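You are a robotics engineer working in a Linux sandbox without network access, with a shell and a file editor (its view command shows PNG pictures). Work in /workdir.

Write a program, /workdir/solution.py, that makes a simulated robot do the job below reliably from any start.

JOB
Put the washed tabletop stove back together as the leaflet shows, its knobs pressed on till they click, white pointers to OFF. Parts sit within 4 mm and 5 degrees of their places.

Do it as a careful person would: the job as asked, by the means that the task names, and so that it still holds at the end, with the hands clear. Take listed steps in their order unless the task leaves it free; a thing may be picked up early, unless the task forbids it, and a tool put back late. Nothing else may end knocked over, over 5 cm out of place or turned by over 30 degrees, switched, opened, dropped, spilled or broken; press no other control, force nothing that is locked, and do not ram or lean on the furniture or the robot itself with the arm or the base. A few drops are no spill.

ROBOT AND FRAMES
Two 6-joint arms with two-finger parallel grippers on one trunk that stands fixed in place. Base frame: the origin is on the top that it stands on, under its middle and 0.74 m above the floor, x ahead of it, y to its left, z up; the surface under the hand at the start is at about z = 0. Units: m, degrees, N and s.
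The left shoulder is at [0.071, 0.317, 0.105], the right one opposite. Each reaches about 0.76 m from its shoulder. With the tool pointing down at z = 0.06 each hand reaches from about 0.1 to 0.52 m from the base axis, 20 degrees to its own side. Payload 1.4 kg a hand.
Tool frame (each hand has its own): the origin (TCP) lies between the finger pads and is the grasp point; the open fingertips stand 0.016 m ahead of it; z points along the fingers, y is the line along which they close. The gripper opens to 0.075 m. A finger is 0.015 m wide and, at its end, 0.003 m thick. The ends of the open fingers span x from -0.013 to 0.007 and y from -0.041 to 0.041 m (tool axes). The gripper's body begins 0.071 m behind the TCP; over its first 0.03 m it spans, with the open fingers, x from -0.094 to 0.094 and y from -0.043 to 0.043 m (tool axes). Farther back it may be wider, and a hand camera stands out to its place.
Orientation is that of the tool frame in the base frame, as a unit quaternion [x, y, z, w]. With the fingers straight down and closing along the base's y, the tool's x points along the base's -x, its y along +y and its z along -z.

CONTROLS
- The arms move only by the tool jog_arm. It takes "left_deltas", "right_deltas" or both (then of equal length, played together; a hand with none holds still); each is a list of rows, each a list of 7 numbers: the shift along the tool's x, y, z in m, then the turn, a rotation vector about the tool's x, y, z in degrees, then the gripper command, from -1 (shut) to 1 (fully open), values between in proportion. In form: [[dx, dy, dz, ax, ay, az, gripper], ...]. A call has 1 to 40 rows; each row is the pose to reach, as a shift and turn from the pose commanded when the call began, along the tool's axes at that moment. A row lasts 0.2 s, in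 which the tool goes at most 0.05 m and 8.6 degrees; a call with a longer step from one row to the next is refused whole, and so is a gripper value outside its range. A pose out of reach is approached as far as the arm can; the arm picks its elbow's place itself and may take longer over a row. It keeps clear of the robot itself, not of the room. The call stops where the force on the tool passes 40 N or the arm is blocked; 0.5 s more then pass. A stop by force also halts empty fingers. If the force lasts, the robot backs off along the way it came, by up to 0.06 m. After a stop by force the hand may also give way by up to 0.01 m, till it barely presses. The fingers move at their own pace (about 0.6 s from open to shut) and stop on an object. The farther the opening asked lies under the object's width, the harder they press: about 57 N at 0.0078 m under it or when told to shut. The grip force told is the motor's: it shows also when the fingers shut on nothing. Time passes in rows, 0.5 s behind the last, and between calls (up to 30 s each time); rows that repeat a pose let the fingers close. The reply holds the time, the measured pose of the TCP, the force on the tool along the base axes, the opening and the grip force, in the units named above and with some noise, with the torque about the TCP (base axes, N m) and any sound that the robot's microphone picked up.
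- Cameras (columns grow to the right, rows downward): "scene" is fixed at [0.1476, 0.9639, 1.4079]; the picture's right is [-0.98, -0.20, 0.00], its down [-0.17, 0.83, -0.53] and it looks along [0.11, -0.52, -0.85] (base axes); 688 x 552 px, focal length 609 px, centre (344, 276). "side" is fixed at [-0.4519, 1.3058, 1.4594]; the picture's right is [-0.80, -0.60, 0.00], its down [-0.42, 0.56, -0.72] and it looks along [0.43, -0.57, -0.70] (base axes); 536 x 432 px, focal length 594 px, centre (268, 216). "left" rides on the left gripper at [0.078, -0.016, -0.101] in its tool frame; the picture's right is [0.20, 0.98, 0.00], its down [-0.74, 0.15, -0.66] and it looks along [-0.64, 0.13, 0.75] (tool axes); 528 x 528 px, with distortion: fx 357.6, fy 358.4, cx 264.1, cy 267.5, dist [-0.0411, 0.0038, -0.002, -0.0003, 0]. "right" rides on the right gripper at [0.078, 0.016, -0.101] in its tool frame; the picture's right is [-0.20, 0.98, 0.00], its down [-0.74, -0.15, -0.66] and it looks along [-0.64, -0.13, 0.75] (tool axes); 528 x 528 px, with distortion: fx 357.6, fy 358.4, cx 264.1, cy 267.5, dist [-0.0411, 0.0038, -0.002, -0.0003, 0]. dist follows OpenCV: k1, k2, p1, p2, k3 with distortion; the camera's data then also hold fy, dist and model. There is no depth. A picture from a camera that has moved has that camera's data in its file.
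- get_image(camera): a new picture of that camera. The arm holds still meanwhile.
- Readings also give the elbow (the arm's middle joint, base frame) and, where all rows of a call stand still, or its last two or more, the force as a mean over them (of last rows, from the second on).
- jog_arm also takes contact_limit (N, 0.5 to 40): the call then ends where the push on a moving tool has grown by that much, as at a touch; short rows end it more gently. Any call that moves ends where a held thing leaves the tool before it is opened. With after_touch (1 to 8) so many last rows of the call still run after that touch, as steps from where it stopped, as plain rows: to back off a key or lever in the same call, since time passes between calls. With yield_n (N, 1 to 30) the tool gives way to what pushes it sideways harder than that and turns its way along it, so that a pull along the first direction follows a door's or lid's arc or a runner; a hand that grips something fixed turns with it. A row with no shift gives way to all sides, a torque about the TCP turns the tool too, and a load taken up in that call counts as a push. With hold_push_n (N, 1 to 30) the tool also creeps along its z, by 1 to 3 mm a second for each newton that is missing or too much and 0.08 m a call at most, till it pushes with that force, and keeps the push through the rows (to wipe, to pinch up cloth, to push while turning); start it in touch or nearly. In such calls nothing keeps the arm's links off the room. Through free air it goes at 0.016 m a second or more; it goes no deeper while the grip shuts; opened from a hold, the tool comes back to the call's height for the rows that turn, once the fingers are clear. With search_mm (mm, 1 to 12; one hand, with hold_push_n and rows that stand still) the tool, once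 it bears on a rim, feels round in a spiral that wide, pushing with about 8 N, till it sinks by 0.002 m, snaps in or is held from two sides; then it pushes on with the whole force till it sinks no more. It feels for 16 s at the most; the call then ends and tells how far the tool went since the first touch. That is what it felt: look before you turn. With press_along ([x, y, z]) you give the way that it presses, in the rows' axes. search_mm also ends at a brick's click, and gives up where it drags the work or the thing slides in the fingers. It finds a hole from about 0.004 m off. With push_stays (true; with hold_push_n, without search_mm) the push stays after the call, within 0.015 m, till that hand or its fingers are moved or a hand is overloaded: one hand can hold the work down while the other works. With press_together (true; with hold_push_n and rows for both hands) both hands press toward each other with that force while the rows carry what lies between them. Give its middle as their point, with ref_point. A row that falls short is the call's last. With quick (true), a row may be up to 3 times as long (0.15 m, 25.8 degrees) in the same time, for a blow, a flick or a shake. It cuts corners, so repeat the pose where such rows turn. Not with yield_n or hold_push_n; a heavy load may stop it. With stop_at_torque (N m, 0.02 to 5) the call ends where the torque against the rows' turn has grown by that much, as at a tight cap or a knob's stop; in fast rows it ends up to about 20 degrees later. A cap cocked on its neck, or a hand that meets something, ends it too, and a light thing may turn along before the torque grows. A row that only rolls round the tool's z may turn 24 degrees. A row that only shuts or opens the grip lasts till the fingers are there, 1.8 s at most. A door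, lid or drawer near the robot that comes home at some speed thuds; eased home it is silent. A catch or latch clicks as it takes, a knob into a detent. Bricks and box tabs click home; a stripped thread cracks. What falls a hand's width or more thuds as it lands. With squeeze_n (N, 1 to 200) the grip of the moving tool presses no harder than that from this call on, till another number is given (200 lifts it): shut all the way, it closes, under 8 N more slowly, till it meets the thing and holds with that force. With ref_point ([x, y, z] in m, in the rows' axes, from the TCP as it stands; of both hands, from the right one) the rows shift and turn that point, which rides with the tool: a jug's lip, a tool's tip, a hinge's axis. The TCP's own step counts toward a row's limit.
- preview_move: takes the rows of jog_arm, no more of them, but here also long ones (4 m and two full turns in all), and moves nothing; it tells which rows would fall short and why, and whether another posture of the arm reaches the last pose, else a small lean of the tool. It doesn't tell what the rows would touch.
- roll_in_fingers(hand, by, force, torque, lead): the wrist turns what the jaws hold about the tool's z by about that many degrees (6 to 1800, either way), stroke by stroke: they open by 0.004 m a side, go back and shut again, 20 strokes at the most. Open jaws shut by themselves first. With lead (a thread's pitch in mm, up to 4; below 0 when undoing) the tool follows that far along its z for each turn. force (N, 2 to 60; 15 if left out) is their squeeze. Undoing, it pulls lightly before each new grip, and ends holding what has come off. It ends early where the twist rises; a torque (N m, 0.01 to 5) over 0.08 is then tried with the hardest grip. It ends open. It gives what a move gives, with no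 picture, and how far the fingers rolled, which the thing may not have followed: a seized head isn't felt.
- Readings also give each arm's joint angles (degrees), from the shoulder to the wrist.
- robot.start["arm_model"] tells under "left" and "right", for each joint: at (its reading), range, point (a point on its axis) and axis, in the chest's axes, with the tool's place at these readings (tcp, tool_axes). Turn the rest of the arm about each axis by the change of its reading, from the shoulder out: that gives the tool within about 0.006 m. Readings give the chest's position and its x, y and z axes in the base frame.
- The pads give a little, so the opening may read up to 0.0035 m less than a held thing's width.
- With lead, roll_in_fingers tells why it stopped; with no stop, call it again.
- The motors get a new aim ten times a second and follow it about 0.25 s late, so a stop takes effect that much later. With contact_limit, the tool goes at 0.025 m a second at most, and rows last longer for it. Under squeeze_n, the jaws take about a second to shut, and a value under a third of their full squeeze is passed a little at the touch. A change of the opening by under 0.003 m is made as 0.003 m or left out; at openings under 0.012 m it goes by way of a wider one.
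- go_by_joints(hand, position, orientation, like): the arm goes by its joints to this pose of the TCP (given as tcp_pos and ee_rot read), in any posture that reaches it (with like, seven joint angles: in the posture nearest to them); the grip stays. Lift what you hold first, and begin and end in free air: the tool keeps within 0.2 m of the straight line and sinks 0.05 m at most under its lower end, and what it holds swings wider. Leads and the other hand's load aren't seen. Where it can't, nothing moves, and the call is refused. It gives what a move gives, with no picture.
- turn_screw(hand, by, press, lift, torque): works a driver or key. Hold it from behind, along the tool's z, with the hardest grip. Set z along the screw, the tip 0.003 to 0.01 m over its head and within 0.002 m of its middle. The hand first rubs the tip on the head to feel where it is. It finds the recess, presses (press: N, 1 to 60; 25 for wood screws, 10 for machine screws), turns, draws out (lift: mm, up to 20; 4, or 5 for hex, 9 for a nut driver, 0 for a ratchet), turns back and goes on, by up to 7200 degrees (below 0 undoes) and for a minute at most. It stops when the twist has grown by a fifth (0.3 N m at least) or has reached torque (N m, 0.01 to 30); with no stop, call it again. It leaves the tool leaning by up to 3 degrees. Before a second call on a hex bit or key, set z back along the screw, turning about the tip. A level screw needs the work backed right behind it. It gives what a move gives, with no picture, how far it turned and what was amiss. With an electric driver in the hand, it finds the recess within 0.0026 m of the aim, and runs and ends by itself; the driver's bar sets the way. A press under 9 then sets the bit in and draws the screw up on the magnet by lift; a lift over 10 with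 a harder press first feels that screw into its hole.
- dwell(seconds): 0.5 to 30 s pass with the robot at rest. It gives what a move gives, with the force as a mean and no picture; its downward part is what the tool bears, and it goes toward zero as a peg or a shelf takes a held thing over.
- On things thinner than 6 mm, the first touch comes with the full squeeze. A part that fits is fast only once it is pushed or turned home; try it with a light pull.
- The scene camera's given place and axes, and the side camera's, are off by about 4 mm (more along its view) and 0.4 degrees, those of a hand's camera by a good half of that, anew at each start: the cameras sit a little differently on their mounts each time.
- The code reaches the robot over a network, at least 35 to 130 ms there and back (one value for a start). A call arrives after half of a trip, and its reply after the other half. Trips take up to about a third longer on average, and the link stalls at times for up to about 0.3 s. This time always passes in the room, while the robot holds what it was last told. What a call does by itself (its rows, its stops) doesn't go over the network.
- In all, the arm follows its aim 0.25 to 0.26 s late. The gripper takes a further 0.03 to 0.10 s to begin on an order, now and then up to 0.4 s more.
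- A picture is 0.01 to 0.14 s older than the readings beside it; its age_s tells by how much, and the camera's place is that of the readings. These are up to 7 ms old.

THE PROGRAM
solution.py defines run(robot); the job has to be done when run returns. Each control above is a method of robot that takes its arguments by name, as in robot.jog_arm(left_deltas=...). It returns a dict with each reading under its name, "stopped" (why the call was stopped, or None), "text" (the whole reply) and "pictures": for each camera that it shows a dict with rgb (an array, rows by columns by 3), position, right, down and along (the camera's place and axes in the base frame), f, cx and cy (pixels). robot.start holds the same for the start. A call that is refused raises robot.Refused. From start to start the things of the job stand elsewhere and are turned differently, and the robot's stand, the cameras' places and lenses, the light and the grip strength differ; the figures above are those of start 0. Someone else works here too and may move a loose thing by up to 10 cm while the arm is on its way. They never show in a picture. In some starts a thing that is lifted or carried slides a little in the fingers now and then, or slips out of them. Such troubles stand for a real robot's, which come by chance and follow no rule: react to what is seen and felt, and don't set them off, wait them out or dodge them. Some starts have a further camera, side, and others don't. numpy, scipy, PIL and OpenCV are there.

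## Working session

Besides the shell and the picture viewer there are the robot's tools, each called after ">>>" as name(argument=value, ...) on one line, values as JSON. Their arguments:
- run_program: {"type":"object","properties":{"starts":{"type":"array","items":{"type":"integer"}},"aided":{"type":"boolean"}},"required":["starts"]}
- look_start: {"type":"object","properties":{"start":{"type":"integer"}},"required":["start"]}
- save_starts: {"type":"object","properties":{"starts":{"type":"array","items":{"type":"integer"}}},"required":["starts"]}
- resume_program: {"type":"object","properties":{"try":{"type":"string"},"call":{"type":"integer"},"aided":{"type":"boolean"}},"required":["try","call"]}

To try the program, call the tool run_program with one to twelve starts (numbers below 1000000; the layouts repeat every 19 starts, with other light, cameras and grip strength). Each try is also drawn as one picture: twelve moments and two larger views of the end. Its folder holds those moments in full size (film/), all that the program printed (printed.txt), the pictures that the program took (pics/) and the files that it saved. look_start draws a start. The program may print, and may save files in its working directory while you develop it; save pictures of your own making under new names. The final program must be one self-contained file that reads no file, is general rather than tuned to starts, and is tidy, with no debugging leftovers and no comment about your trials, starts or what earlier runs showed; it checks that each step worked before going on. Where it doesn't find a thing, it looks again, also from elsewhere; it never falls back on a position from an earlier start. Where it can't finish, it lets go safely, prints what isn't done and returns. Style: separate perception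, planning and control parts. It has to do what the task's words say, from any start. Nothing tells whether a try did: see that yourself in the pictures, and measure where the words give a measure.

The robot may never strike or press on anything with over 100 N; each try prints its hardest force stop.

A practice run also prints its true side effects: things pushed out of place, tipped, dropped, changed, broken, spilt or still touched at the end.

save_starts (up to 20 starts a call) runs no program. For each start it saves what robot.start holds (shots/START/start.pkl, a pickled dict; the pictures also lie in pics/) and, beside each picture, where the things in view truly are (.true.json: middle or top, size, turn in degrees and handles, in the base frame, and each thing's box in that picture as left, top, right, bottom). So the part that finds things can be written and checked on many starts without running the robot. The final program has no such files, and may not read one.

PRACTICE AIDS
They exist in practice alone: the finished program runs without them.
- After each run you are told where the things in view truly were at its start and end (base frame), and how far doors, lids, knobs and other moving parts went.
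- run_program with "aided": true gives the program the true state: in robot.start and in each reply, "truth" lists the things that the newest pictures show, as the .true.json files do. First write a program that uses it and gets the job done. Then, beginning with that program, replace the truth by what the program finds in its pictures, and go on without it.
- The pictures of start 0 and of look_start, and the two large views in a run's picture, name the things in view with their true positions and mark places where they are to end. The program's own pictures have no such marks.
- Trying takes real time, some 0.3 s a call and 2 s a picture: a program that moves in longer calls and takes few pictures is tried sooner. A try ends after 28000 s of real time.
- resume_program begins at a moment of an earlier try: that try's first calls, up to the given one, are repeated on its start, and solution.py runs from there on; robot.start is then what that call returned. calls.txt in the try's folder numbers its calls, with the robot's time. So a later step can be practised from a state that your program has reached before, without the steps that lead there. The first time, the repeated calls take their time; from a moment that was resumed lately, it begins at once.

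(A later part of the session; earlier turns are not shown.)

View /workdir/runs/035_start587/film.png

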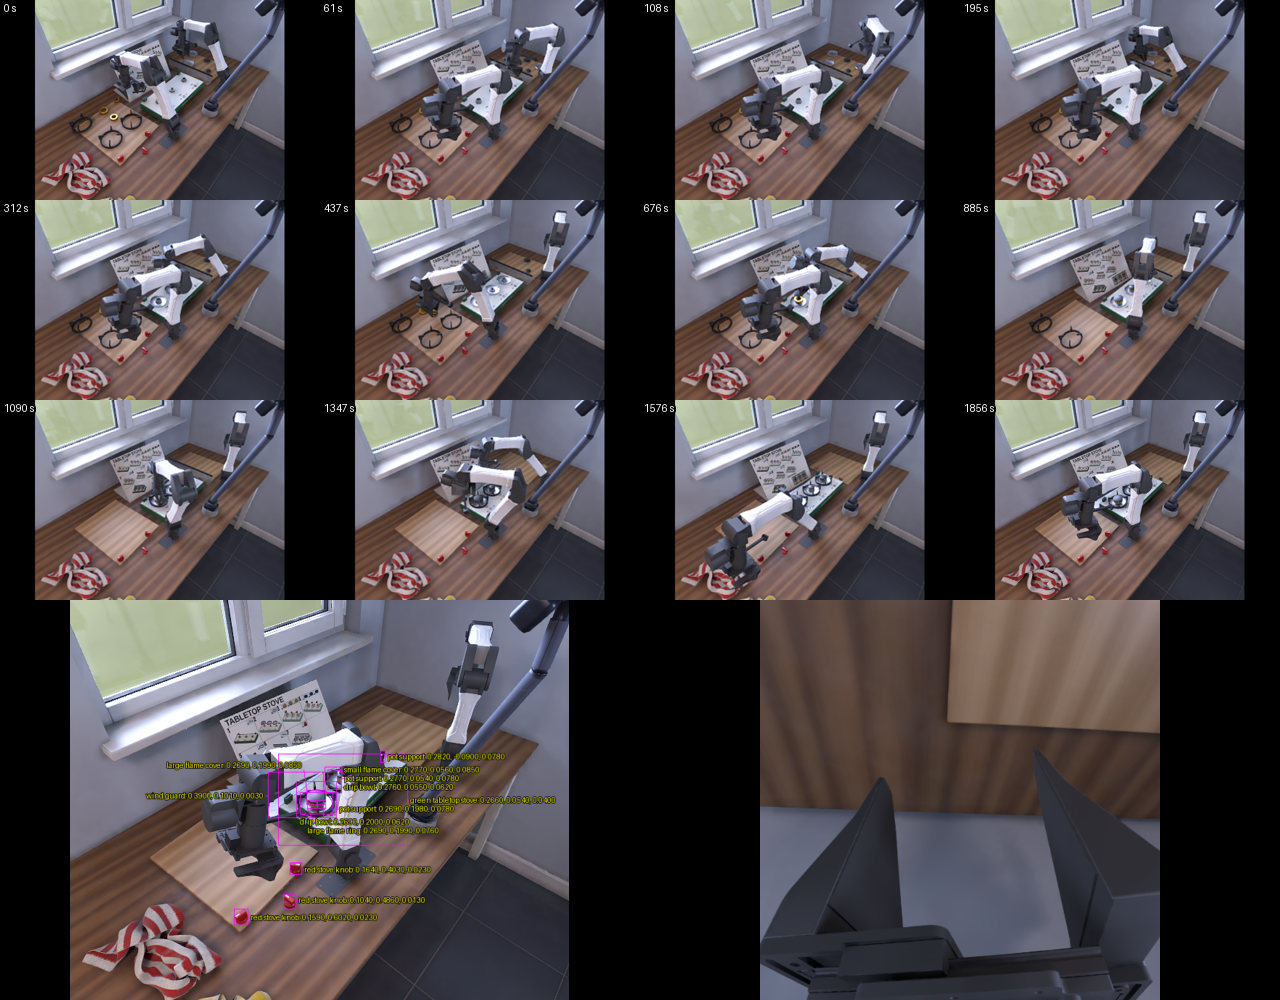

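```bash
cd /workdir; ls; wc -l src/*; cat src/i_job.py
```

```text
__pycache__
build.sh
cal1.pkl
cal1.py
cal2.py
cal3.py
cal4.pkl
cal4.py
cal5.pkl
cal5.py
cal_004_start0.pkl
cal_004_start11.pkl
calls.py
det.py
det2.py
dev.py
dims.py
e1.py
ed.py
exp.py
extra_knobs.pkl
final.sh
g1.py
g10.py
g11.pkl
g11.py
g12.py
g2.py
g3.py
g4.py
g5.pkl
g5.py
g6.pkl
g6.py
g7.py
g8.py
g9.py
gs.pkl
gs.py
gs_data.py
gv.py
k14.pkl
k14.py
k14b.py
k14c.py
kin.py
leaflets.pkl
lf.py
lf2.py
lf3.py
lf4.py
lib.py
lint.py
m0.py
m1.py
m2.pkl
m2.py
m3.py
meas.py
mont.py
o.py
o1.txt
o2.pkl
o2.py
o2.txt
o3.py
o4.pkl
o4.py
o5.pkl
o5.py
o6.py
only_guard.py
only_pick.py
pics
plan.py
probe.py
runs
shots
solution.py
src
src_016
src_018
src_020
src_026
src_029
src_030
src_031
src_032
src_035
st1.py
start0
stress.py
t.py
t2.py
t2.txt
t3.py
t4.py
tail1.py
tail2.py
tail3.py
tail4.py
top_525.pkl
top_526.pkl
top_530.pkl
topple.py
tr.py
ud.pkl
v
vis.py
x1.py
   184 src/a_base.py
   273 src/b_models.py
   414 src/c_vision.py
   507 src/d_parts.py
   182 src/e_motion.py
   332 src/f_grasps.py
   179 src/g_control.py
   392 src/h_task.py
   489 src/i_job.py
  2952 total


@dataclasses.dataclass
class Load:
    """A part in a hand."""
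    thing: Thing
    hold: np.ndarray        # its pose in the tool frame
    width: float
    origin: np.ndarray      # where it was taken from


class Handler:
    """Picks parts up and sets them down with one arm, checking each move by sight and feel."""

    def __init__(self, shop, arm):
        self.shop, self.arm = shop, arm

    def rise(self, kind):
        self.shop.lift(self.arm, hover_height(kind))

    def let_go(self, kind, width):
        self.arm.grip(open_for(width))
        self.rise(kind)

    def hover_over(self, thing, plan):
        """Go over a part and fit the planned grip to a picture from there; returns how far that moved it."""
        shop, arm, kind = self.shop, self.arm, thing.kind
        hover = shop.postures(arm, shift(z=hover_height(kind, plan.snug)) @ plan.tool)
        if own_gap(arm.side, hover[None], FULL_OPENING) > 0.002:
            arm.open_wide()
        else:
            arm.grip(open_for(plan.width, plan.snug))
        shop.move(arm, hover)
        seen = self.see_under(shop.picture(arm), thing)
        print("   under", round(seen.score, 2), show(inv(thing.frame) @ seen.frame))
        if seen.score < 0.45:
            thing.doubtful = True
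            raise Setback("the %s isn't under the hand" % kind.name)
        frame, moved = settled(seen, thing.frame), norm(seen.middle - thing.middle)
        plan.tool, thing.frame = frame @ inv(thing.frame) @ plan.tool, frame
        return moved

    def see_under(self, view, thing):
        seen = track(view, thing.kind, thing.frame, [0.005] * 3 + [0.04] * 3, self.shop.bodies(thing), 12)
        seen.score -= 0.15 * (not has_hue(view, thing.kind, seen.frame))
        return seen

    def pick(self, thing, plan):
        shop, arm, kind = self.shop, self.arm, thing.kind
        tip = apply(inv(thing.frame) @ plan.tool, finger_points(plan.width, 1))[:, 2].min()
        heights, gate = descent(hover_height(kind, plan.snug), kind.height - tip + 0.005, 0)
        arm.grip(open_for(plan.width, plan.snug))
        rows = arm.rehearse(shop.line(arm, plan.tool, heights), gate, 0.0015)
        thing.doubtful = True
        shop.upset[kind] += 1
        trouble = arm.run(np.vstack([rows, rows[-1]]))
        short = (inv(plan.tool) @ shop.tool(arm))[:3, 3]
        print("   reach", short * 1e3)
        if trouble or norm(short) > 0.006:
            self.rise(kind)
            raise Setback("the fingers didn't get down to the %s" % kind.name)
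        arm.shut(plan.width)
        print("   width", arm.width)
        if not arm.holds(plan.width):
            self.let_go(kind, plan.width)
            raise Setback("the fingers missed the %s" % kind.name)
        hold = centred(inv(shop.tool(arm)) @ thing.frame, plan.hold)
        return Load(thing, hold, plan.width, shop.beneath(thing.frame) if thing.toppled else thing.frame)

    def nudge(self, thing, tool, way):
        """Push a part along the table with the shut fingers."""
        shop, arm, hover = self.shop, self.arm, hover_height(thing.kind)
        arm.grip(0)
        shop.tried.append(tool)
        shop.move(arm, shop.postures(arm, shift(z=hover) @ tool))
        heights, gate = descent(hover, thing.kind.height, 0)
        rows = arm.rehearse(shop.line(arm, tool, heights), gate, 0.003)
        thing.frame, thing.doubtful = shift(*0.7 * way) @ thing.frame, True
        with going_on():
            arm.must(arm.run(rows))
            arm.creep(shop.postures(arm, pose(pos=np.outer(np.linspace(0, 1, 8), way)) @ tool), 3)
            print("   nudged", (shop.tool(arm) - shift(*way) @ tool)[:3, 3] * 1e3)
        self.rise(thing.kind)

    def feel_hold(self, load):
        if not self.arm.holds(load.width):
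            raise Setback("the %s has slipped" % load.thing.kind.name)

    def see_hold(self, load):
        """Take a picture, and measure in it how the part lies in the fingers."""
        self.feel_hold(load)
        view, tool, thing = self.shop.picture(self.arm), self.shop.tool(self.arm), load.thing
        seen = track_held(view, thing.kind, tool, load.hold)
        print("   hold", round(seen.score, 2), show(inv(tool @ load.hold) @ seen.frame))
        if seen.score < 0.4:
            raise Setback("the %s can't be made out in the hand" % thing.kind.name)
        thing.frame, load.hold = seen.frame, inv(tool) @ seen.frame
        return view

    def carry(self, load, targets, costs=0.0):
        """Take the load over that one of the targets which suits the hand best, and return it."""
        shop, arm, kind = self.shop, self.arm, load.thing.kind
        costs = costs + release_costs(shop.space(arm, load.thing, alone=True), kind, targets, load.hold, load.width)
        if not np.isfinite(costs.min()):
            raise Setback("the %s can't be set down as it is held" % kind.name)
        target = targets[costs.argmin()]
        hover = shop.postures(arm, shift(z=hover_height(kind)) @ target @ inv(load.hold))
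        shop.move(arm, hover, apply(load.hold, outline(kind)), load.thing)
        return target

    def lower(self, load, target, lead):
        """Bring the load straight down until it rests."""
        heights, gate = descent(hover_height(load.thing.kind), lead + 0.005, -0.003)
        rows = self.arm.rehearse(self.shop.line(self.arm, target @ inv(load.hold), heights), gate, 0.0006)
        self.arm.must(self.arm.run(np.vstack([rows, rows[-1]])))

    def height_over(self, load, target):
        print("   down", show(inv(target) @ self.shop.tool(self.arm) @ load.hold))
        return (self.shop.tool(self.arm) @ load.hold - target)[2, 3]

    def put(self, load, place, guided):
        """Bring the load to a seat, over what guides it there, or to a free place; returns its pose at rest."""
        return self.insert(load, place) if guided else self.set_down(load, place)

    def set_down(self, load, place, look=True):
        target = self.carry(load, *tipped(load.thing.kind, place, load.hold))
        if look:
            self.see_hold(load)
        self.lower(load, target, 0.002)
        self.let_go(load.thing.kind, load.width)
        return pose(rot_z(yaw_of(target)), place[:3, 3])

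    def insert(self, load, seat):
        """Bring the load home on a seat and let go; returns the seat as the hand's camera has it."""
        kind = load.thing.kind
        for attempt in range(4):
            for _ in range(2):
                target, hold = self.carry(load, alike(kind, seat)), load.hold
                view = self.see_hold(load)
                if norm(to_vector(inv(hold) @ load.hold)[3:]) < 5 * DEG:    # else it has turned in the fingers
                    break
            target = self.sighted(view, kind, target)
            if self.slip_on(load, target, attempt):
                self.let_go(kind, load.width)
                return target
            self.rise(kind)
        raise Setback("the %s doesn't go home" % kind.name)

    def sighted(self, view, kind, seat):
        """A seat's pose as a view has the stove, and what the part goes onto there."""
        shop = self.shop
        drifted = sight_stove(view, shop.stove, shop.DRIFT, shop.covers())[0] @ inv(shop.stove) @ seat
        seen = sight_seat(view, kind, drifted, shop.bodies()) if kind.guide else None
        print("   seat", (drifted - seat)[:3, 3] * 1e3, None if seen is None else (seen - seat)[:3, 3] * 1e3)
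        return drifted if seen is None else seen

    def slip_on(self, load, target, attempt):
        """Lower a round part over its guide, feeling for it if it catches; knobs are pressed till they click."""
        arm, kind = self.arm, load.thing.kind
        arm.clicked = False
        self.lower(load, target, kind.lead)
        down = -self.shop.tool(arm)[2, :3]
        if self.height_over(load, target) > kind.lead / 2:
            arm.feel_round(down, 0.003 + 0.001 * attempt)
        if self.height_over(load, target) > kind.lead / 2:
            return False
        for force in (22, 30) if kind is KNOB else ():
            if not arm.clicked:
                arm.press(down, force)
        return arm.clicked or kind is not KNOB

    def ways_out(self, load, stops):
        """How a load may be put down after a setback: at a stop, back where it was, or where it is."""
        return ([functools.partial(self.put, load, *stop) for stop in stops[:1]]
                + [functools.partial(self.set_down, load, load.origin, look) for look in (True, False)]
                + [functools.partial(self.touch_down, load)])

    def unload(self, load, stops):
        """Get the hand empty after a setback."""
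        arm, thing = self.arm, load.thing
        for way in self.ways_out(load, stops):
            if arm.holds(load.width, 0.02):
                with going_on():
                    self.rise(thing.kind)
                    thing.frame = way()
                    return
        thing.frame = self.shop.beneath(self.shop.tool(arm) @ load.hold)
        self.let_go(thing.kind, load.width)

    def touch_down(self, load):
        """Lower the load where it is until it meets something, and let go."""
        shop, arm = self.shop, self.arm
        frame = shop.tool(arm) @ load.hold
        drop = apply(frame, outline(load.thing.kind))[:, 2].min() - shop.beneath(frame)[2, 3]
        arm.run(shop.line(arm, shop.tool(arm), np.linspace(0, -drop, 12)), contact_limit=10)
        frame = shop.tool(arm) @ load.hold
        self.let_go(load.thing.kind, load.width)
        return frame


class GuardHandler(Handler):
    """Handles the wind guard. It is too long for the holding hand's camera, so the other hand watches."""

    def see_under(self, view, thing):
        line = [swings(end, 0.012, 0) for end in (GUARD.radius, -GUARD.radius)]
        return sight_guard([view], TRIM, thing.frame, 2 * line, self.shop.bodies(thing))

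    def pick(self, thing, plan):
        load = super().pick(thing, plan)
        self.arm.burden = apply(load.hold, UP * GUARD.height / 2)
        return load

    def let_go(self, kind, width):
        self.arm.burden = None
        super().let_go(kind, width)

    def see_hold(self, load):
        self.feel_hold(load)
        load.thing.frame = self.shop.tool(self.arm) @ load.hold

    def ways_out(self, load, stops):
        return [functools.partial(self.touch_down, load)]

    def insert(self, load, seat):
        for attempt in range(12):
            with going_on():
                load.hold = load.hold @ inv(self.carry(load, alike(GUARD, seat))) @ seat
                self.thread(load, seat, 0.21 + 0.03 * (attempt % 3))
                self.let_go(GUARD, load.width)
                return seat
            self.feel_hold(load)
            self.rise(GUARD)
        raise Setback("the wind guard doesn't go home")

    def thread(self, load, seat, distance):
        """Work the guard into its clips, the end at the other hand first; that hand watches from a distance."""
        arm, marks = self.arm, self.watch(load, seat, distance)
        leads = np.array([arm.command - arm.q] * 2)
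        arm.stroke(arm.q, self.postures(load, seat, [np.r_[marks[:3], 44, 46]])[0], leads[0])
        self.brush(load, seat, FIRST_END, leads)
        marks = self.watch(load, seat, distance)
        if abs(marks[0]) > 3.5 or marks[3] > 22:
            raise Setback("the guard's first end missed its clip")
        self.brush(load, seat, SECOND_END, leads)
        marks = self.watch(load, seat, distance)
        if abs(marks[:2]).max() > 5 or marks[3:].max() > 14:
            raise Setback("the guard's second end missed its clip")

    def brush(self, load, seat, plan, leads):
        """Zigzag one end down onto its clip, and brush to and fro with a light push until it drops into the slot.

        The leads, one for each side, are corrected by what each stroke misses.
        """
        arm, centre, k, before = self.arm, np.array(plan.start, float), 3 + plan.end, self.arm.q
        for side in [0, 1] * 16:
            aim = centre + np.multiply(plan.swing, 1 - 2 * side)
            q = self.postures(load, seat, [aim])[0]
            arm.stroke(before, q, leads[side])
            before, marks = q, guard_marks(seat, -arm.side, self.shop.tool(arm) @ load.hold)
            print("   brush", aim, marks, arm.reply[arm.name + "_wrist_torque"])
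            if marks[k] < 17:
                break
            reached = np.where(plan.free if marks[k] > 29 else [1, 1, 0, 0, 0], marks, aim)
            leads[side] += 0.6 * (q - self.postures(load, seat, [reached])[0])
            centre[k] = max(centre[k] - 1.5, marks[k] - 5)
        else:
            raise Setback("the guard doesn't drop into its clip")
        for q in self.postures(load, seat, plan.home):
            arm.stroke(before, q, leads.mean(0))

    def postures(self, load, seat, marks):
        """Postures that take the guard through marks; it leans a little if the arm can't reach the clips otherwise."""
        frames = guard_poses(seat, -self.arm.side, np.vstack([MARKS_SPAN, marks]))
        for lean in np.array([0, -1.5, -3, -4.5]) * DEG:
            path, room = self.shop.model(self.arm).joints(frames @ pose(rot_y(lean)) @ inv(load.hold))
            if room[:2].min() > 0 and np.isfinite(path).all():
                return path[2:]
        raise Setback("the clips are out of the %s arm's reach" % self.arm.name)

    def watch(self, load, seat, distance):
        """Measure with both hands' cameras how the guard is held; returns its marks."""
        shop, arm, thing, first = self.shop, self.arm, load.thing, -self.arm.side
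        self.see_hold(load)
        views = shop.look_twice(shop.other(arm), apply(shop.stove, CLIP_VIEW * [1, first, 1]), distance, alone=False)
        views.append(shop.picture(arm, shop.DRIFT))
        seen = guard_in_hand(views, thing.frame, inv(load.hold)[1, 3], first * GUARD.radius, shop.bodies(thing))
        print("   both", round(seen.score, 2), show(inv(thing.frame) @ seen.frame), guard_marks(seat, first, seen.frame))
        if seen.score < 0.42:
            raise Setback("the wind guard can't be made out in the hand")
        thing.frame, load.hold = seen.frame, inv(shop.tool(arm)) @ seen.frame
        return guard_marks(seat, first, seen.frame)


class Assembly:
    """Puts the parts on the stove, step by step as the leaflet shows."""
    ROUNDS = 5      # times that the work is taken up, with a look over the stove after each
    PATIENCE = 5    # transfers that may be begun for one seat in a round
    AWKWARD = 14    # a part whose transfer costs more is first pushed to a better place

    def __init__(self, robot):
        self.shop = Workshop(robot)
        self.spots, self.holders = [], []
        self.misses = collections.Counter()     # how often a part of a kind didn't rest on its seat

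    def prepare(self):
        """Find the stove and calibrate the arms on it, then look for the leaflet and the parts."""
        shop = self.shop
        for camera in 2 * [name for name in shop.samples if name not in SIDE]:
            with going_on():
                shop.calibrate_both()
                break
            with going_on():
                shop.park_both()
            shop.calibration = shop.uncalibrated(shop.robot.get_image(camera=camera)["pictures"][camera])
        else:
            raise Setback("the stove wasn't found")
        with going_on():
            shop.survey(KINDS, 8)
        self.spots = board_spots(shop.things)
        self.holders = [dataclasses.replace(thing) for thing in self.loose(GUARD)]

    def build(self, steps=STEPS):
        for _ in range(self.ROUNDS):
            with going_on():
                for kinds in steps:
                    for kind, seat in self.far_to_near(kinds):
                        self.fill(kind, seat)
            with going_on():
                self.inspect()
            if not self.open_seats(sum(steps, [])):
                return

    def inspect(self):
        """Look over the parts that aren't hidden; one that isn't on its seat counts as loose again."""
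        print("   inspect")
        seated, views = [thing for thing in self.shop.things if thing.seat is not None], []
        for thing in sorted(seated, key=lambda thing: thing.middle[1]):
            burner = [other for other in seated if norm(other.middle - thing.middle) < 0.04]
            hidden = thing.kind in [BOWL] + RINGS and any(0.004 < (other.frame - thing.frame)[2, 3] for other in burner)
            if not hidden and not self.shop.rests(thing, views, self.slack(thing.kind, 3)):
                thing.seat, thing.doubtful = None, True

    def finish(self):
        """Take the hands clear, and tell what is left undone."""
        for _ in range(2):
            with going_on():
                self.shop.park_both()
        missing = [kind.name for kind, _ in self.open_seats(KINDS)]
        print("Not put on: %s." % ", ".join(missing) if missing else "The stove is back together.")

    def slack(self, kind, checks=0):
        """How far off its seat a part may seem to be.

        Only the supports have enough play to miss their places, so they are held to less. That eases with
        each miss and each check passed, in case it is the camera that errs.
        """
        return min(0.0028 + 0.0003 * (self.misses[kind] + checks), 0.0045) if kind is SUPPORT else 0.0045

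    def open_seats(self, kinds):
        taken = [(thing.kind, thing.seat) for thing in self.shop.things]
        return [(kind, k) for kind in kinds for k in range(len(kind.seats)) if (kind, k) not in taken]

    def loose(self, kind):
        return [thing for thing in self.shop.things if thing.kind is kind and thing.seat is None]

    def far_to_near(self, kinds):
        """The open seats, farthest from where the parts lie first, so that the nearer ones can serve as stops."""
        supply = np.mean([thing.middle for kind in kinds for thing in self.loose(kind)] or [np.zeros(3)], 0)
        return sorted(self.open_seats(kinds), key=lambda seat: -norm(
            (self.shop.stove @ seat[0].seats[seat[1]])[:3, 3] - supply))

    def stops(self, thing, seat):
        """Where a part may be set down on its way, and whether it goes over a guide there."""
        shop, kind = self.shop, thing.kind
        if kind is GUARD:
            return []
        if kind.is_wide:
            places = [shop.stove @ kind.seats[k] for _, k in self.open_seats([kind]) if k != seat]
        else:
            places = [shop.stove @ pose(rot_z(yaw * DEG), (-0.066, y * BURNER_PITCH, 0))
                      for y in (-0.5, 0.5) for yaw in range(0, 360, 45 if kind is KNOB else 360)]
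        others = [other for other in shop.things if other.seat is None and other is not thing]
        stops = [(place, kind.is_wide) for place in places
                 if not any(overlap(other, Thing(kind, place)) for other in others)]
        spots = free_spots(self.spots, kind, others + self.holders + [thing])
        return stops + [(place, False) for place in spots]

    def plan(self, thing, seat, arms=tuple(SIDE)):
        spaces = {name: self.shop.space(arm, thing, alone=True) for name, arm in self.shop.arms.items()}
        if thing.toppled:
            return plan_righting(spaces, thing, [place for place, _ in self.stops(thing, seat)], arms)
        return plan_transfer(spaces, thing, self.shop.stove @ thing.kind.seats[seat], self.stops(thing, seat), arms)

    def fill(self, kind, seat):
        """Get a part onto a seat, looking again and starting over after each setback."""
        for _ in range(self.PATIENCE):
            things = self.candidates(kind)
            with going_on():
                self.transfer(*self.choose(things, seat), seat)
            if (kind, seat) not in self.open_seats([kind]):
                return
        raise Setback("no %s could be put on" % kind.name)

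    def candidates(self, kind):
        """The parts of a kind that may be moved next, looked for if need be; what lies on the stove goes first."""
        shop = self.shop
        for thing in self.loose(kind):
            if thing.doubtful and thing in shop.things:
                with going_on():
                    shop.locate(thing, shop.nearest_arm(thing.middle))
        if shop.lacking([kind]):
            with going_on():
                shop.search(kind)
        if not self.loose(kind):
            raise Setback("no %s can be found" % kind.name)
        return [thing for thing in self.loose(kind) if shop.on_stove(thing.middle)] or self.loose(kind)

    def choose(self, things, seat):
        """The part that is easiest to move, and the hand for it; what lies on other parts goes first."""
        shop = self.shop
        options = [(plan.cost - 200 * thing.middle[2], shop.arms[plan.arm], thing) if plan
                   else (np.inf, shop.nearest_arm(thing.middle), thing)
                   for thing in things for plan in [self.plan(thing, seat)]]
        _, arm, thing = min(options, key=lambda option: option[0])
        return thing, (GuardHandler if thing.kind is GUARD else Handler)(shop, arm)

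    def line_up(self, hand, thing, seat):
        """Hover over a part until a picture from there confirms the grip that is planned.

        A part that lies awkwardly is pushed to a better place instead; then there is no plan yet.
        """
        shop = self.shop
        for _ in range(4):
            plan = self.plan(thing, seat, [hand.arm.name])
            cost = plan.cost if plan else np.inf
            may_topple = thing.kind is GUARD or tilt_of(thing.frame) > (10 * DEG if thing.kind is KNOB else TOPPLED)
            if cost > self.AWKWARD and not may_topple and not shop.on_stove(thing.middle):
                push = plan_nudge(shop.space(hand.arm, thing, alone=True), thing, cost + 3)
                print("   nudge", cost, push and push[1] * 1e3)
                if push:
                    hand.nudge(thing, *push)
                    return None
            if plan is None:
                thing.doubtful = True
                raise Setback("the %s can't be gripped" % thing.kind.name)
            shop.tried.append(plan.tool)
            if hand.hover_over(thing, plan) < 0.008:
                return plan
        raise Setback("the %s doesn't hold still in the pictures" % thing.kind.name)

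    def transfer(self, thing, hand, seat):
        """Move a part one leg of its way to a seat."""
        shop, kind = self.shop, thing.kind
        if not shop.on_stove(thing.middle):
            thing = shop.locate(thing, hand.arm)
        if thing is None:
            raise Setback("the %s isn't where it was" % kind.name)
        plan = self.line_up(hand, thing, seat)
        if plan is None:
            return
        print(" >", kind.name, seat, plan.arm, "final" if plan.final else "stop", "cost %.1f" % plan.cost, "lean %.0f" % (np.arccos(min(1, -plan.tool[2, 2])) / DEG), "snug" * plan.snug)
        load = hand.pick(thing, plan)
        shop.tried.pop()
        try:
            hand.rise(kind)
            hand.see_hold(load)
            thing.frame = hand.put(load, plan.target, plan.guided)
        except Setback as setback:
            print("Setback:", setback)
            shop.tried.append(shop.tool(hand.arm))
            hand.unload(load, self.stops(thing, seat))
            return
        hand.arm.open_wide()
        views = [] if kind is GUARD else [shop.picture(hand.arm)]
        if not shop.rests(thing, views, self.slack(kind) if plan.final else 0.008):
            self.misses[kind] += plan.final
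            raise Setback("the %s doesn't rest as it should" % kind.name)
        thing.doubtful = False
        shop.upset[kind] -= 1
        if plan.final:
            thing.frame, thing.seat = shop.stove @ kind.seats[seat], seat


def run(robot):
    job = Assembly(robot)
    with going_on():
        job.prepare()
        job.build()
    job.finish()
```

```bash
cd /workdir; grep -n "wind guard" runs/035_start587/dev.txt | head -5; awk '/ > wind guard/{f=1} f' runs/035_start587/dev.txt | cut -c1-220 | head -220
```

```text
135:466  > wind guard 0 right final cost 2.7 lean 24 
259:665 Setback: the wind guard can't be set down as it is held
260:665 Setback: the wind guard can't be set down as it is held
261:665 Setback: the wind guard can't be set down as it is held
262:665 Setback: the wind guard can't be set down as it is held
466  > wind guard 0 right final cost 2.7 lean 24 
470    reach [ 0.9 -0.3 -0.6]
472    width 0.0067
479    both 0.65 [-1.1 -6.8  2.2 -0.   0.9  0.3] [  2.5   0.1 -10.   53.   50.4]
481    brush [ 3.3  3.3 -6.  41.  42. ] [ 5.4  5.2 -3.6 40.1 38.3] [0.11, -0.04, -0.05]
482    brush [-3.3 -3.3 -6.  39.5 42. ] [-2.8  2.6  1.1 35.6 36.2] [0.05, -0.05, 0.07]
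483    brush [ 3.3  3.3 -6.  38.  42. ] [-1.5  3.9 -1.4 39.3 39.4] [0.07, -0.04, -0.02]
484    brush [-3.3 -3.3 -6.  36.5 42. ] [-5.2 -1.6 -4.2 31.5 38.6] [0.03, -0.03, 0.06]
485    brush [ 3.3  3.3 -6.  35.  42. ] [-0.3  1.9 -3.4 36.4 41.6] [0.08, -0.03, 0.0]
486    brush [-3.3 -3.3 -6.  33.5 42. ] [-4.  -3.3 -5.  32.4 41. ] [0.01, -0.01, 0.03]
487    brush [ 3.3  3.3 -6.  32.  42. ] [ 2.5  3.8 -4.7 31.2 41.9] [0.08, -0.06, -0.02]
488    brush [-3.3 -3.3 -6.  30.5 42. ] [-2.9 -2.5 -5.8 32.1 42.6] [-0.04, -0.06, 0.01]
489    brush [ 3.3  3.3 -6.  29.  42. ] [ 3.   3.8 -6.8 27.9 42.1] [0.12, -0.06, 0.04]
490    brush [-3.3 -3.3 -6.  27.5 42. ] [-2.7 -4.9 -5.5 27.1 40.9] [0.02, 0.06, 0.03]
491    brush [ 3.3  3.3 -6.  26.  42. ] [ 2.5  3.3 -6.6 25.1 41.9] [0.09, -0.03, 0.06]
492    brush [-3.3 -3.3 -6.  24.5 42. ] [-1.2 -3.6 -6.4 22.  41.5] [0.03, -0.04, 0.06]
493    brush [ 3.3  3.3 -6.  23.  42. ] [ 2.3  3.1 -6.5 22.8 42.1] [0.06, -0.07, 0.0]
494    brush [-3.3 -3.3 -6.  21.5 42. ] [-1.5 -3.2 -7.9 20.3 41.2] [-0.04, 0.0, 0.04]
495    brush [ 3.3  3.3 -6.  20.  42. ] [ 4.2  4.7 -4.9 24.1 42.5] [0.14, -0.03, -0.04]
496    brush [-3.3 -3.3 -6.  19.1 42. ] [-3.3 -2.5 -5.6 20.6 40.2] [0.04, -0.05, 0.02]
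497    brush [ 3.3  3.3 -6.  17.6 42. ] [ 2.1  2.3 -6.8 17.8 41.1] [0.07, -0.09, 0.04]
498    brush [-3.3 -3.3 -6.  16.1 42. ] [-3.  -2.3 -6.9 13.1 40.2] [0.03, 0.0, 0.01]
504    both 0.64 [ 1.1  2.9 -1.7  2.3 -0.2  0.3] [ 0.8  3.2 -4.  19.2 29.4]
505    brush [ 0.   3.3  4.5 10.  38. ] [ 0.5  3.   2.4  8.5 39.3] [0.1, -0.07, 0.03]
506    brush [ 0.  -3.3  4.5 10.  36.5] [-0.9 -2.5  3.2  7.3 36.8] [-0.02, -0.03, 0.06]
507    brush [ 0.   3.3  4.5 10.  35. ] [ 1.5  3.1  0.8  9.5 38. ] [0.02, -0.07, -0.07]
508    brush [ 0.  -3.3  4.5 10.  33.5] [-0.5 -3.   2.6  9.2 33.8] [-0.04, -0.07, 0.07]
509    brush [ 0.   3.3  4.5 10.  32. ] [ 1.8  3.8  1.1 10.7 32.4] [0.12, -0.11, -0.09]
510    brush [ 0.  -3.3  4.5 10.  30.5] [-0.7 -3.2  2.5  8.6 28.6] [-0.02, -0.03, 0.01]
511    brush [ 0.   3.3  4.5 10.  29. ] [ 0.8  3.3  1.2  9.6 29. ] [0.06, -0.1, -0.08]
512    brush [ 0.  -3.3  4.5 10.  27.5] [-0.9 -2.7  3.   7.5 26.6] [0.03, -0.07, 0.04]
513    brush [ 0.   3.3  4.5 10.  26. ] [ 1.2  2.9  1.1  9.  25.5] [-0.02, -0.08, -0.09]
514    brush [ 0.  -3.3  4.5 10.  24.5] [-0.9 -2.9  2.2  8.9 24.4] [0.0, -0.03, 0.02]
515    brush [ 0.   3.3  4.5 10.  23. ] [ 0.2  3.6  1.4  9.7 23.1] [0.07, -0.13, -0.1]
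516    brush [ 0.  -3.3  4.5 10.  21.5] [-0.4 -2.1  2.5  9.7 22.3] [-0.02, -0.09, 0.09]
517    brush [ 0.   3.3  4.5 10.  20. ] [ 0.7  2.3  1.3  8.9 19. ] [0.05, -0.15, -0.16]
518    brush [ 0.  -3.3  4.5 10.  18.5] [-0.2  0.5  4.3 11.3 17.9] [-0.11, 0.01, 0.12]
519    brush [ 0.   3.3  4.5 10.  17. ] [ 0.7  3.6  2.5 11.2 16.6] [0.07, -0.1, -0.08]
526    both 0.55 [-5.9 -1.3 -0.8 -1.   5.2 -0.4] [-3.6 -5.4  0.8 -1.7 -1.1]
526 Setback: the guard's second end missed its clip
534    both 0.49 [-2.1  2.6  0.4  0.4  1.3  0.2] [-2.6  0.1  2.5 55.4 45.1]
536    brush [ 3.3  3.3 -6.  41.  42. ] [ 5.8  6.4 -1.9 35.5 37.3] [0.01, 0.08, -0.05]
537    brush [-3.3 -3.3 -6.  39.5 42. ] [ 0.2 -0.9 -4.  32.2 37.5] [-0.02, 0.0, 0.07]
538    brush [ 3.3  3.3 -6.  38.  42. ] [ 2.3  2.8 -5.4 40.7 43.1] [0.1, -0.06, -0.05]
539    brush [-3.3 -3.3 -6.  36.5 42. ] [-2.2 -2.2 -4.4 33.7 39.8] [-0.01, 0.07, 0.02]
540    brush [ 3.3  3.3 -6.  35.  42. ] [ 2.4  0.7 -6.8 34.8 40.7] [0.1, -0.06, -0.04]
541    brush [-3.3 -3.3 -6.  33.5 42. ] [-2.  -1.4 -5.7 32.3 41.8] [0.04, -0.02, 0.05]
542    brush [ 3.3  3.3 -6.  32.  42. ] [ 1.5  4.3 -5.3 31.7 42.8] [0.12, -0.01, -0.04]
543    brush [-3.3 -3.3 -6.  30.5 42. ] [-3.  -3.5 -6.5 27.  41.3] [0.03, 0.01, 0.09]
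544    brush [ 3.3  3.3 -6.  29.  42. ] [ 4.3  2.6 -5.9 29.3 42.9] [0.03, -0.09, -0.1]
545    brush [-3.3 -3.3 -6.  27.5 42. ] [-4.  -2.7 -4.5 26.8 42.4] [0.01, 0.0, 0.08]
546    brush [ 3.3  3.3 -6.  26.  42. ] [ 2.5  2.  -5.9 28.1 42.3] [0.12, -0.04, -0.02]
547    brush [-3.3 -3.3 -6.  24.5 42. ] [-2.5 -3.3 -5.6 24.6 41.6] [-0.04, 0.0, 0.02]
548    brush [ 3.3  3.3 -6.  23.  42. ] [ 3.8  5.  -7.1 22.9 42.9] [0.1, -0.09, -0.06]
549    brush [-3.3 -3.3 -6.  21.5 42. ] [-0.5 -2.8 -4.5 19.4 42.3] [0.02, 0.0, 0.03]
550    brush [ 3.3  3.3 -6.  20.  42. ] [ 4.8  3.5 -7.5 19.5 42.1] [0.04, -0.06, -0.03]
551    brush [-3.3 -3.3 -6.  18.5 42. ] [-1.  -3.  -6.  15.6 42.1] [0.02, 0.01, -0.01]
557    both 0.57 [ 1.  -0.7 -0.5  0.2 -0.6 -0.3] [ 4.   0.7 -3.8 13.  38.5]
557 Setback: the guard's first end missed its clip
565    both 0.63 [ 6.2 -2.9  1.8  0.2 -6.1  0. ] [ 8.8  9.3 -3.5 59.8 50.6]
567    brush [ 3.3  3.3 -6.  41.  42. ] [ 2.8  5.  -2.8 28.7 35.1] [0.01, -0.03, 0.02]
568    brush [-3.3 -3.3 -6.  39.5 42. ] [-2.8 -1.2 -3.  28.3 33.7] [-0.01, -0.03, 0.07]
569    brush [ 3.3  3.3 -6.  38.  42. ] [ 1.3  1.8 -2.7 33.2 37. ] [0.07, -0.12, -0.03]
570    brush [-3.3 -3.3 -6.  36.5 42. ] [-1.1 -2.5 -1.9 22.7 32.5] [0.01, 0.0, 0.0]
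571    brush [ 3.3  3.3 -6.  35.  42. ] [ 1.7  2.1 -4.1 35.4 41.5] [0.06, -0.03, -0.02]
572    brush [-3.3 -3.3 -6.  33.5 42. ] [-1.5 -2.1 -3.8 18.4 32.6] [0.03, 0.02, -0.01]
573    brush [ 3.3  3.3 -6.  32.  42. ] [ 2.8  2.7 -7.5 28.3 38.6] [0.1, -0.09, -0.07]
574    brush [-3.3 -3.3 -6.  30.5 42. ] [-2.4 -3.4 -3.1 20.4 33.4] [0.04, 0.01, -0.06]
575    brush [ 3.3  3.3 -6.  29.  42. ] [ 2.6  2.3 -6.2 24.8 40.2] [0.14, -0.1, -0.01]
576    brush [-3.3 -3.3 -6.  27.5 42. ] [-2.2 -3.8 -1.9 18.2 34.6] [-0.01, 0.0, 0.08]
577    brush [ 3.3  3.3 -6.  26.  42. ] [ 3.3  1.9 -6.5 23.1 40.3] [0.12, -0.09, -0.01]
578    brush [-3.3 -3.3 -6.  24.5 42. ] [-2.6 -1.5 -2.7 13.5 34.5] [0.08, 0.0, 0.04]
584    both 0.65 [ 4.3  4.  -1.8  3.4 -3.4 -0.1] [ 2.3  2.6  0.2 13.1 20.7]
585   STOP 585 stopped in row 4 (right hand): the force on the tool passed its limit at 40 N (the readings are from after the stop); the commanded pose is now the measured one
585 Setback: the right arm was held up: stopped in row 4 (right hand): the force on the tool passed its limit at 40 N (the readings are from after the stop); the commanded pose is now the measured one
593    both 0.62 [-4.9 -8.3 -1.3 -1.4  4.7  0.8] [ 3.   2.9 -3.4 49.5 47.5]
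595    brush [ 3.3  3.3 -6.  41.  42. ] [-2.1  2.  -6.9 28.7 39.2] [0.02, -0.02, 0.01]
596    brush [-3.3 -3.3 -6.  39.5 42. ] [-9.1 -3.3 -6.7 28.4 39. ] [0.01, 0.0, 0.12]
597    brush [ 3.3  3.3 -6.  38.  42. ] [-3.2  1.3 -7.5 32.8 41.5] [0.1, -0.07, -0.05]
598    brush [-3.3 -3.3 -6.  36.5 42. ] [-6.1 -3.4 -7.1 24.1 38.1] [0.03, -0.04, 0.04]
599    brush [ 3.3  3.3 -6.  35.  42. ] [-0.3  0.8 -5.7 33.7 42.4] [0.14, -0.06, -0.05]
600    brush [-3.3 -3.3 -6.  33.5 42. ] [-4.5 -3.5 -6.4 22.6 38.1] [0.02, 0.0, 0.06]
601    brush [ 3.3  3.3 -6.  32.  42. ] [ 1.   3.3 -5.5 30.6 41.1] [0.11, -0.04, -0.03]
602    brush [-3.3 -3.3 -6.  30.5 42. ] [-4.3 -3.9 -6.8 19.5 39.9] [0.01, 0.05, 0.08]
603    brush [ 3.3  3.3 -6.  29.  42. ] [ 5.6  5.5 -7.3 28.3 42.3] [0.11, -0.09, -0.07]
604    brush [-3.3 -3.3 -6.  27.5 42. ] [-0.  -1.4 -8.  14.3 38. ] [0.01, -0.02, -0.01]
610    both 0.67 [ 3.   1.3 -2.5  0.8 -2.1 -1.3] [ 7.6 -2.9 -6.8  5.4 33.8]
610 Setback: the guard's first end missed its clip
618    both 0.62 [-3.1 -0.6  3.4  0.3  1.8  0.8] [-0.6  2.  -0.9 58.9 49.3]
620    brush [ 3.3  3.3 -6.  41.  42. ] [ 1.   5.4 -0.1 30.9 35.4] [0.03, 0.06, -0.04]
621    brush [-3.3 -3.3 -6.  39.5 42. ] [-3.2 -0.9 -1.6 29.2 35.5] [0.07, -0.04, 0.09]
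622    brush [ 3.3  3.3 -6.  38.  42. ] [ 2.1  1.3 -5.2 41.2 43.9] [0.09, -0.09, -0.07]
623    brush [-3.3 -3.3 -6.  36.5 42. ] [-4.4 -2.  -4.8 32.8 40. ] [0.05, 0.0, 0.03]
624    brush [ 3.3  3.3 -6.  35.  42. ] [ 0.3  3.1 -5.2 36.7 43.3] [0.1, -0.06, -0.01]
625    brush [-3.3 -3.3 -6.  33.5 42. ] [-3.3 -3.6 -6.2 30.3 40.6] [0.07, -0.06, 0.06]
626    brush [ 3.3  3.3 -6.  32.  42. ] [ 2.4  1.2 -6.7 33.6 41. ] [0.11, -0.02, -0.06]
627    brush [-3.3 -3.3 -6.  30.5 42. ] [-2.7 -1.9 -4.9 31.3 42. ] [0.04, -0.02, 0.05]
628    brush [ 3.3  3.3 -6.  29.  42. ] [ 3.   2.7 -4.6 27.4 41.4] [0.12, -0.06, -0.03]
629    brush [-3.3 -3.3 -6.  27.5 42. ] [-4.6 -4.3 -5.5 27.7 42.3] [0.02, -0.04, 0.03]
630    brush [ 3.3  3.3 -6.  26.  42. ] [ 0.9  3.3 -6.6 27.3 42. ] [0.05, -0.01, -0.02]
631    brush [-3.3 -3.3 -6.  24.5 42. ] [-3.7 -3.2 -5.5 23.9 41.9] [0.03, 0.01, 0.05]
632    brush [ 3.3  3.3 -6.  23.  42. ] [ 3.3  3.7 -5.3 22.7 41.7] [0.14, -0.05, 0.03]
633    brush [-3.3 -3.3 -6.  21.5 42. ] [ 0.2 -2.8 -5.7 20.6 41. ] [0.02, -0.03, 0.06]
634    brush [ 3.3  3.3 -6.  20.  42. ] [ 5.3  4.  -5.3 19.8 41.3] [0.09, -0.08, -0.11]
635    brush [-3.3 -3.3 -6.  18.5 42. ] [ 0.5 -2.2 -6.6 18.8 43. ] [0.05, -0.05, -0.01]
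636    brush [ 3.3  3.3 -6.  17.  42. ] [ 4.2  5.7 -6.2 15.5 41.5] [0.05, -0.09, -0.07]
642    both 0.63 [ 2.9  3.5 -5.2  1.2 -1.1  0.4] [ 2.6  4.6 -2.3  2.7 25.9]
643    brush [ 0.   3.3  4.5 10.  38. ] [28.1 30.9 36.7 31.8 19.2] [0.76, -0.6, -0.04]
644    brush [ 0.  -3.3  4.5 10.  36.5] [10.2  8.7 21.3 24.5 29.3] [0.36, -0.26, 0.05]
645    brush [ 0.   3.3  4.5 10.  35. ] [-6.4 -5.8  9.3  5.3 25. ] [0.25, -0.28, -0.04]
646    brush [ 0.  -3.3  4.5 10.  33.5] [-2.6 -4.5 15.5 15.1 32.7] [0.3, -0.21, 0.05]
647    brush [ 0.   3.3  4.5 10.  32. ] [-5.9 -2.6  8.7  5.6 23.5] [0.18, -0.13, -0.05]
648    brush [ 0.  -3.3  4.5 10.  30.5] [-4.2 -6.3 11.8  6.7 31.6] [0.2, -0.08, 0.07]
649    brush [ 0.   3.3  4.5 10.  29. ] [-4.4 -1.1  5.4  5.9 23.2] [0.17, -0.14, -0.04]
650    brush [ 0.  -3.3  4.5 10.  27.5] [-5.5 -8.2  7.4  3.9 30.6] [0.12, -0.01, 0.07]
651    brush [ 0.   3.3  4.5 10.  26. ] [-5.  -2.5  1.9  5.  24.4] [0.03, -0.09, -0.07]
652    brush [ 0.  -3.3  4.5 10.  24.5] [-4.5 -6.4  5.5  2.8 26.9] [-0.03, 0.03, 0.04]
653    brush [ 0.   3.3  4.5 10.  23. ] [-2.3  1.   0.7  7.4 22.5] [0.07, -0.14, -0.1]
654    brush [ 0.  -3.3  4.5 10.  21.5] [ 0.6 -5.   5.3  4.9 22.9] [0.07, -0.01, 0.12]
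655    brush [ 0.   3.3  4.5 10.  20. ] [-2.1  1.8  1.6  7.4 19.4] [0.05, -0.11, -0.11]
656    brush [ 0.  -3.3  4.5 10.  18.5] [-0.2 -2.5  4.8  3.9 21.1] [0.06, 0.0, 0.08]
657    brush [ 0.   3.3  4.5 10.  17. ] [ 0.8  1.6  1.3  7.6 16.3] [0.09, -0.11, -0.07]
664    both 0.56 [-4.1  5.3  2.9  3.8  1.  -0. ] [-1.5 -3.1  7.9 24.1 -4.1]
664 Setback: the guard's second end missed its clip
665 Setback: the wind guard can't be set down as it is held
665 Setback: the wind guard can't be set down as it is held
665 Setback: the wind guard can't be set down as it is held
665 Setback: the wind guard can't be set down as it is held
665 Setback: the wind guard can't be set down as it is held
665 Setback: the wind guard can't be set down as it is held
665 Setback: the wind guard can't be set down as it is held
665 Setback: the wind guard doesn't go home
666   STOP 666 stopped in row 3 (right hand): the force on the tool changed by as much as was asked; the commanded pose now lies on the row's line, as far along as the tool got
679    guard 0.35 [-15.2   7.4  16.1   4.1   0.1   0.6]
695 Setback: the left arm can't get a look at a place
699 Setback: the left arm can't get a look at a place
703 Setback: the left arm can't get a look at a place
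707 Setback: the left arm can't get a look at a place
707 Setback: no wind guard could be put on
707    inspect
710    rests 0.75 [ 0.7  3.3 -0.7  4.4 -5.  -0.1]
712    rests 0.8 [-0.1  0.3  0.5 -0.2  0.3  0.1]
712    rests 0.77 [-1.8 -0.4  0.2 -0.3  0.4  0.7]
712    rests 0.79 [ 0.3  0.8 -0.3 -0.4  0.4  0. ]
712    rests 0.75 [-0.4 -0.  -1.2 -0.1  0.5  0.2]
715    rests 0.85 [-0.8  0.4  0.  -0.2  0.7 -0. ]
715    rests 0.81 [-0.8 -0.7  0.3 -0.3  0.3 -0.2]
719 Setback: the left arm can't get a look at a place
723 Setback: the left arm can't get a look at a place
727 Setback: the left arm can't get a look at a place
731 Setback: the left arm can't get a look at a place
735 Setback: the left arm can't get a look at a place
735 Setback: no wind guard could be put on
735    inspect
738    rests 0.75 [ 0.6  3.5 -0.1  4.8 -5.1 -0.1]
740    rests 0.77 [ 0.5  0.4  0.7 -0.2  0.2  0.2]
740    rests 0.76 [-1.3 -0.2  0.2 -0.4  0.4  0.8]
740    rests 0.77 [ 0.8  0.7  0.  -0.4 -0.   0. ]
740    rests 0.73 [ 0.1 -0.  -1.  -0.2  0.5  0.3]
743    rests 0.84 [-0.3  0.9 -0.6 -0.   0.6 -0. ]
743    rests 0.83 [-0.3 -0.3 -0.3 -0.2  0.4 -0.1]
747 Setback: the left arm can't get a look at a place
751 Setback: the left arm can't get a look at a place
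755 Setback: the left arm can't get a look at a place
759 Setback: the left arm can't get a look at a place
763 Setback: the left arm can't get a look at a place
763 Setback: no wind guard could be put on
763    inspect
766    rests 0.72 [ 1.6  0.8 -0.4  4.2 -5.2 -0. ]
768    rests 0.79 [ 1.2  0.8  0.7 -0.2  0.2  0.2]
768    rests 0.76 [-0.5  0.2  0.2 -0.4  0.4  0.9]
768    rests 0.77 [ 1.2  1.2 -0.  -0.5  0.3 -0. ]
768    rests 0.73 [ 0.4  1.  -1.2 -0.4  0.2  0.2]
771    rests 0.85 [-0.1  1.2 -0.3 -0.1  0.9 -0. ]
771    rests 0.82 [-0.   0.  -0.3 -0.2  0.4 -0.1]
775 Setback: the left arm can't get a look at a place
779 Setback: the left arm can't get a look at a place
783 Setback: the left arm can't get a look at a place
787 Setback: the left arm can't get a look at a place
791 Setback: the left arm can't get a look at a place
791 Setback: no wind guard could be put on
791    inspect
794    rests 0.73 [ 2.1  1.1 -0.7  3.8 -5.5 -0. ]
796    rests 0.81 [ 2.5  1.5  0.5 -0.2  0.2  0.1]
796    rests 0.77 [ 0.8  0.8  0.3 -0.3  0.3  1. ]
796    rests 0.76 [ 2.1  1.6  0.  -0.8  0.8 -0. ]
796    rests 0.75 [ 1.4  1.2 -0.9 -0.5  0.1  0.3]
799    rests 0.85 [ 0.4  1.7 -0.1 -0.1  0.6  0. ]
799    rests 0.82 [ 0.4  0.6 -0.  -0.2  0.3  0.1]
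803 Setback: the left arm can't get a look at a place
807 Setback: the left arm can't get a look at a place
811 Setback: the left arm can't get a look at a place
815 Setback: the left arm can't get a look at a place
819 Setback: the left arm can't get a look at a place
819 Setback: no wind guard could be put on
819    inspect
822    rests 0.76 [ 2.   1.6 -0.7  4.6 -5.1 -0.1]
824    rests 0.78 [ 3.7  2.   0.6 -0.2  0.4  0.1]
824    rests 0.77 [ 2.   1.3  0.3 -0.3  0.4  1.1]
824    rests 0.79 [ 3.1  2.   0.2 -0.6  0.5 -0. ]
824    rests 0.73 [ 2.3  1.8 -0.8 -0.4 -0.1  0.4]
827    rests 0.85 [ 1.3  2.4 -0.5 -0.1  0.8  0. ]
827    rests 0.82 [ 1.2  1.3 -0.3 -0.1  0.3  0.2]
828 Not put on: wind guard, knob, knob, knob.
828 cpu 207 clock 1855.6
```

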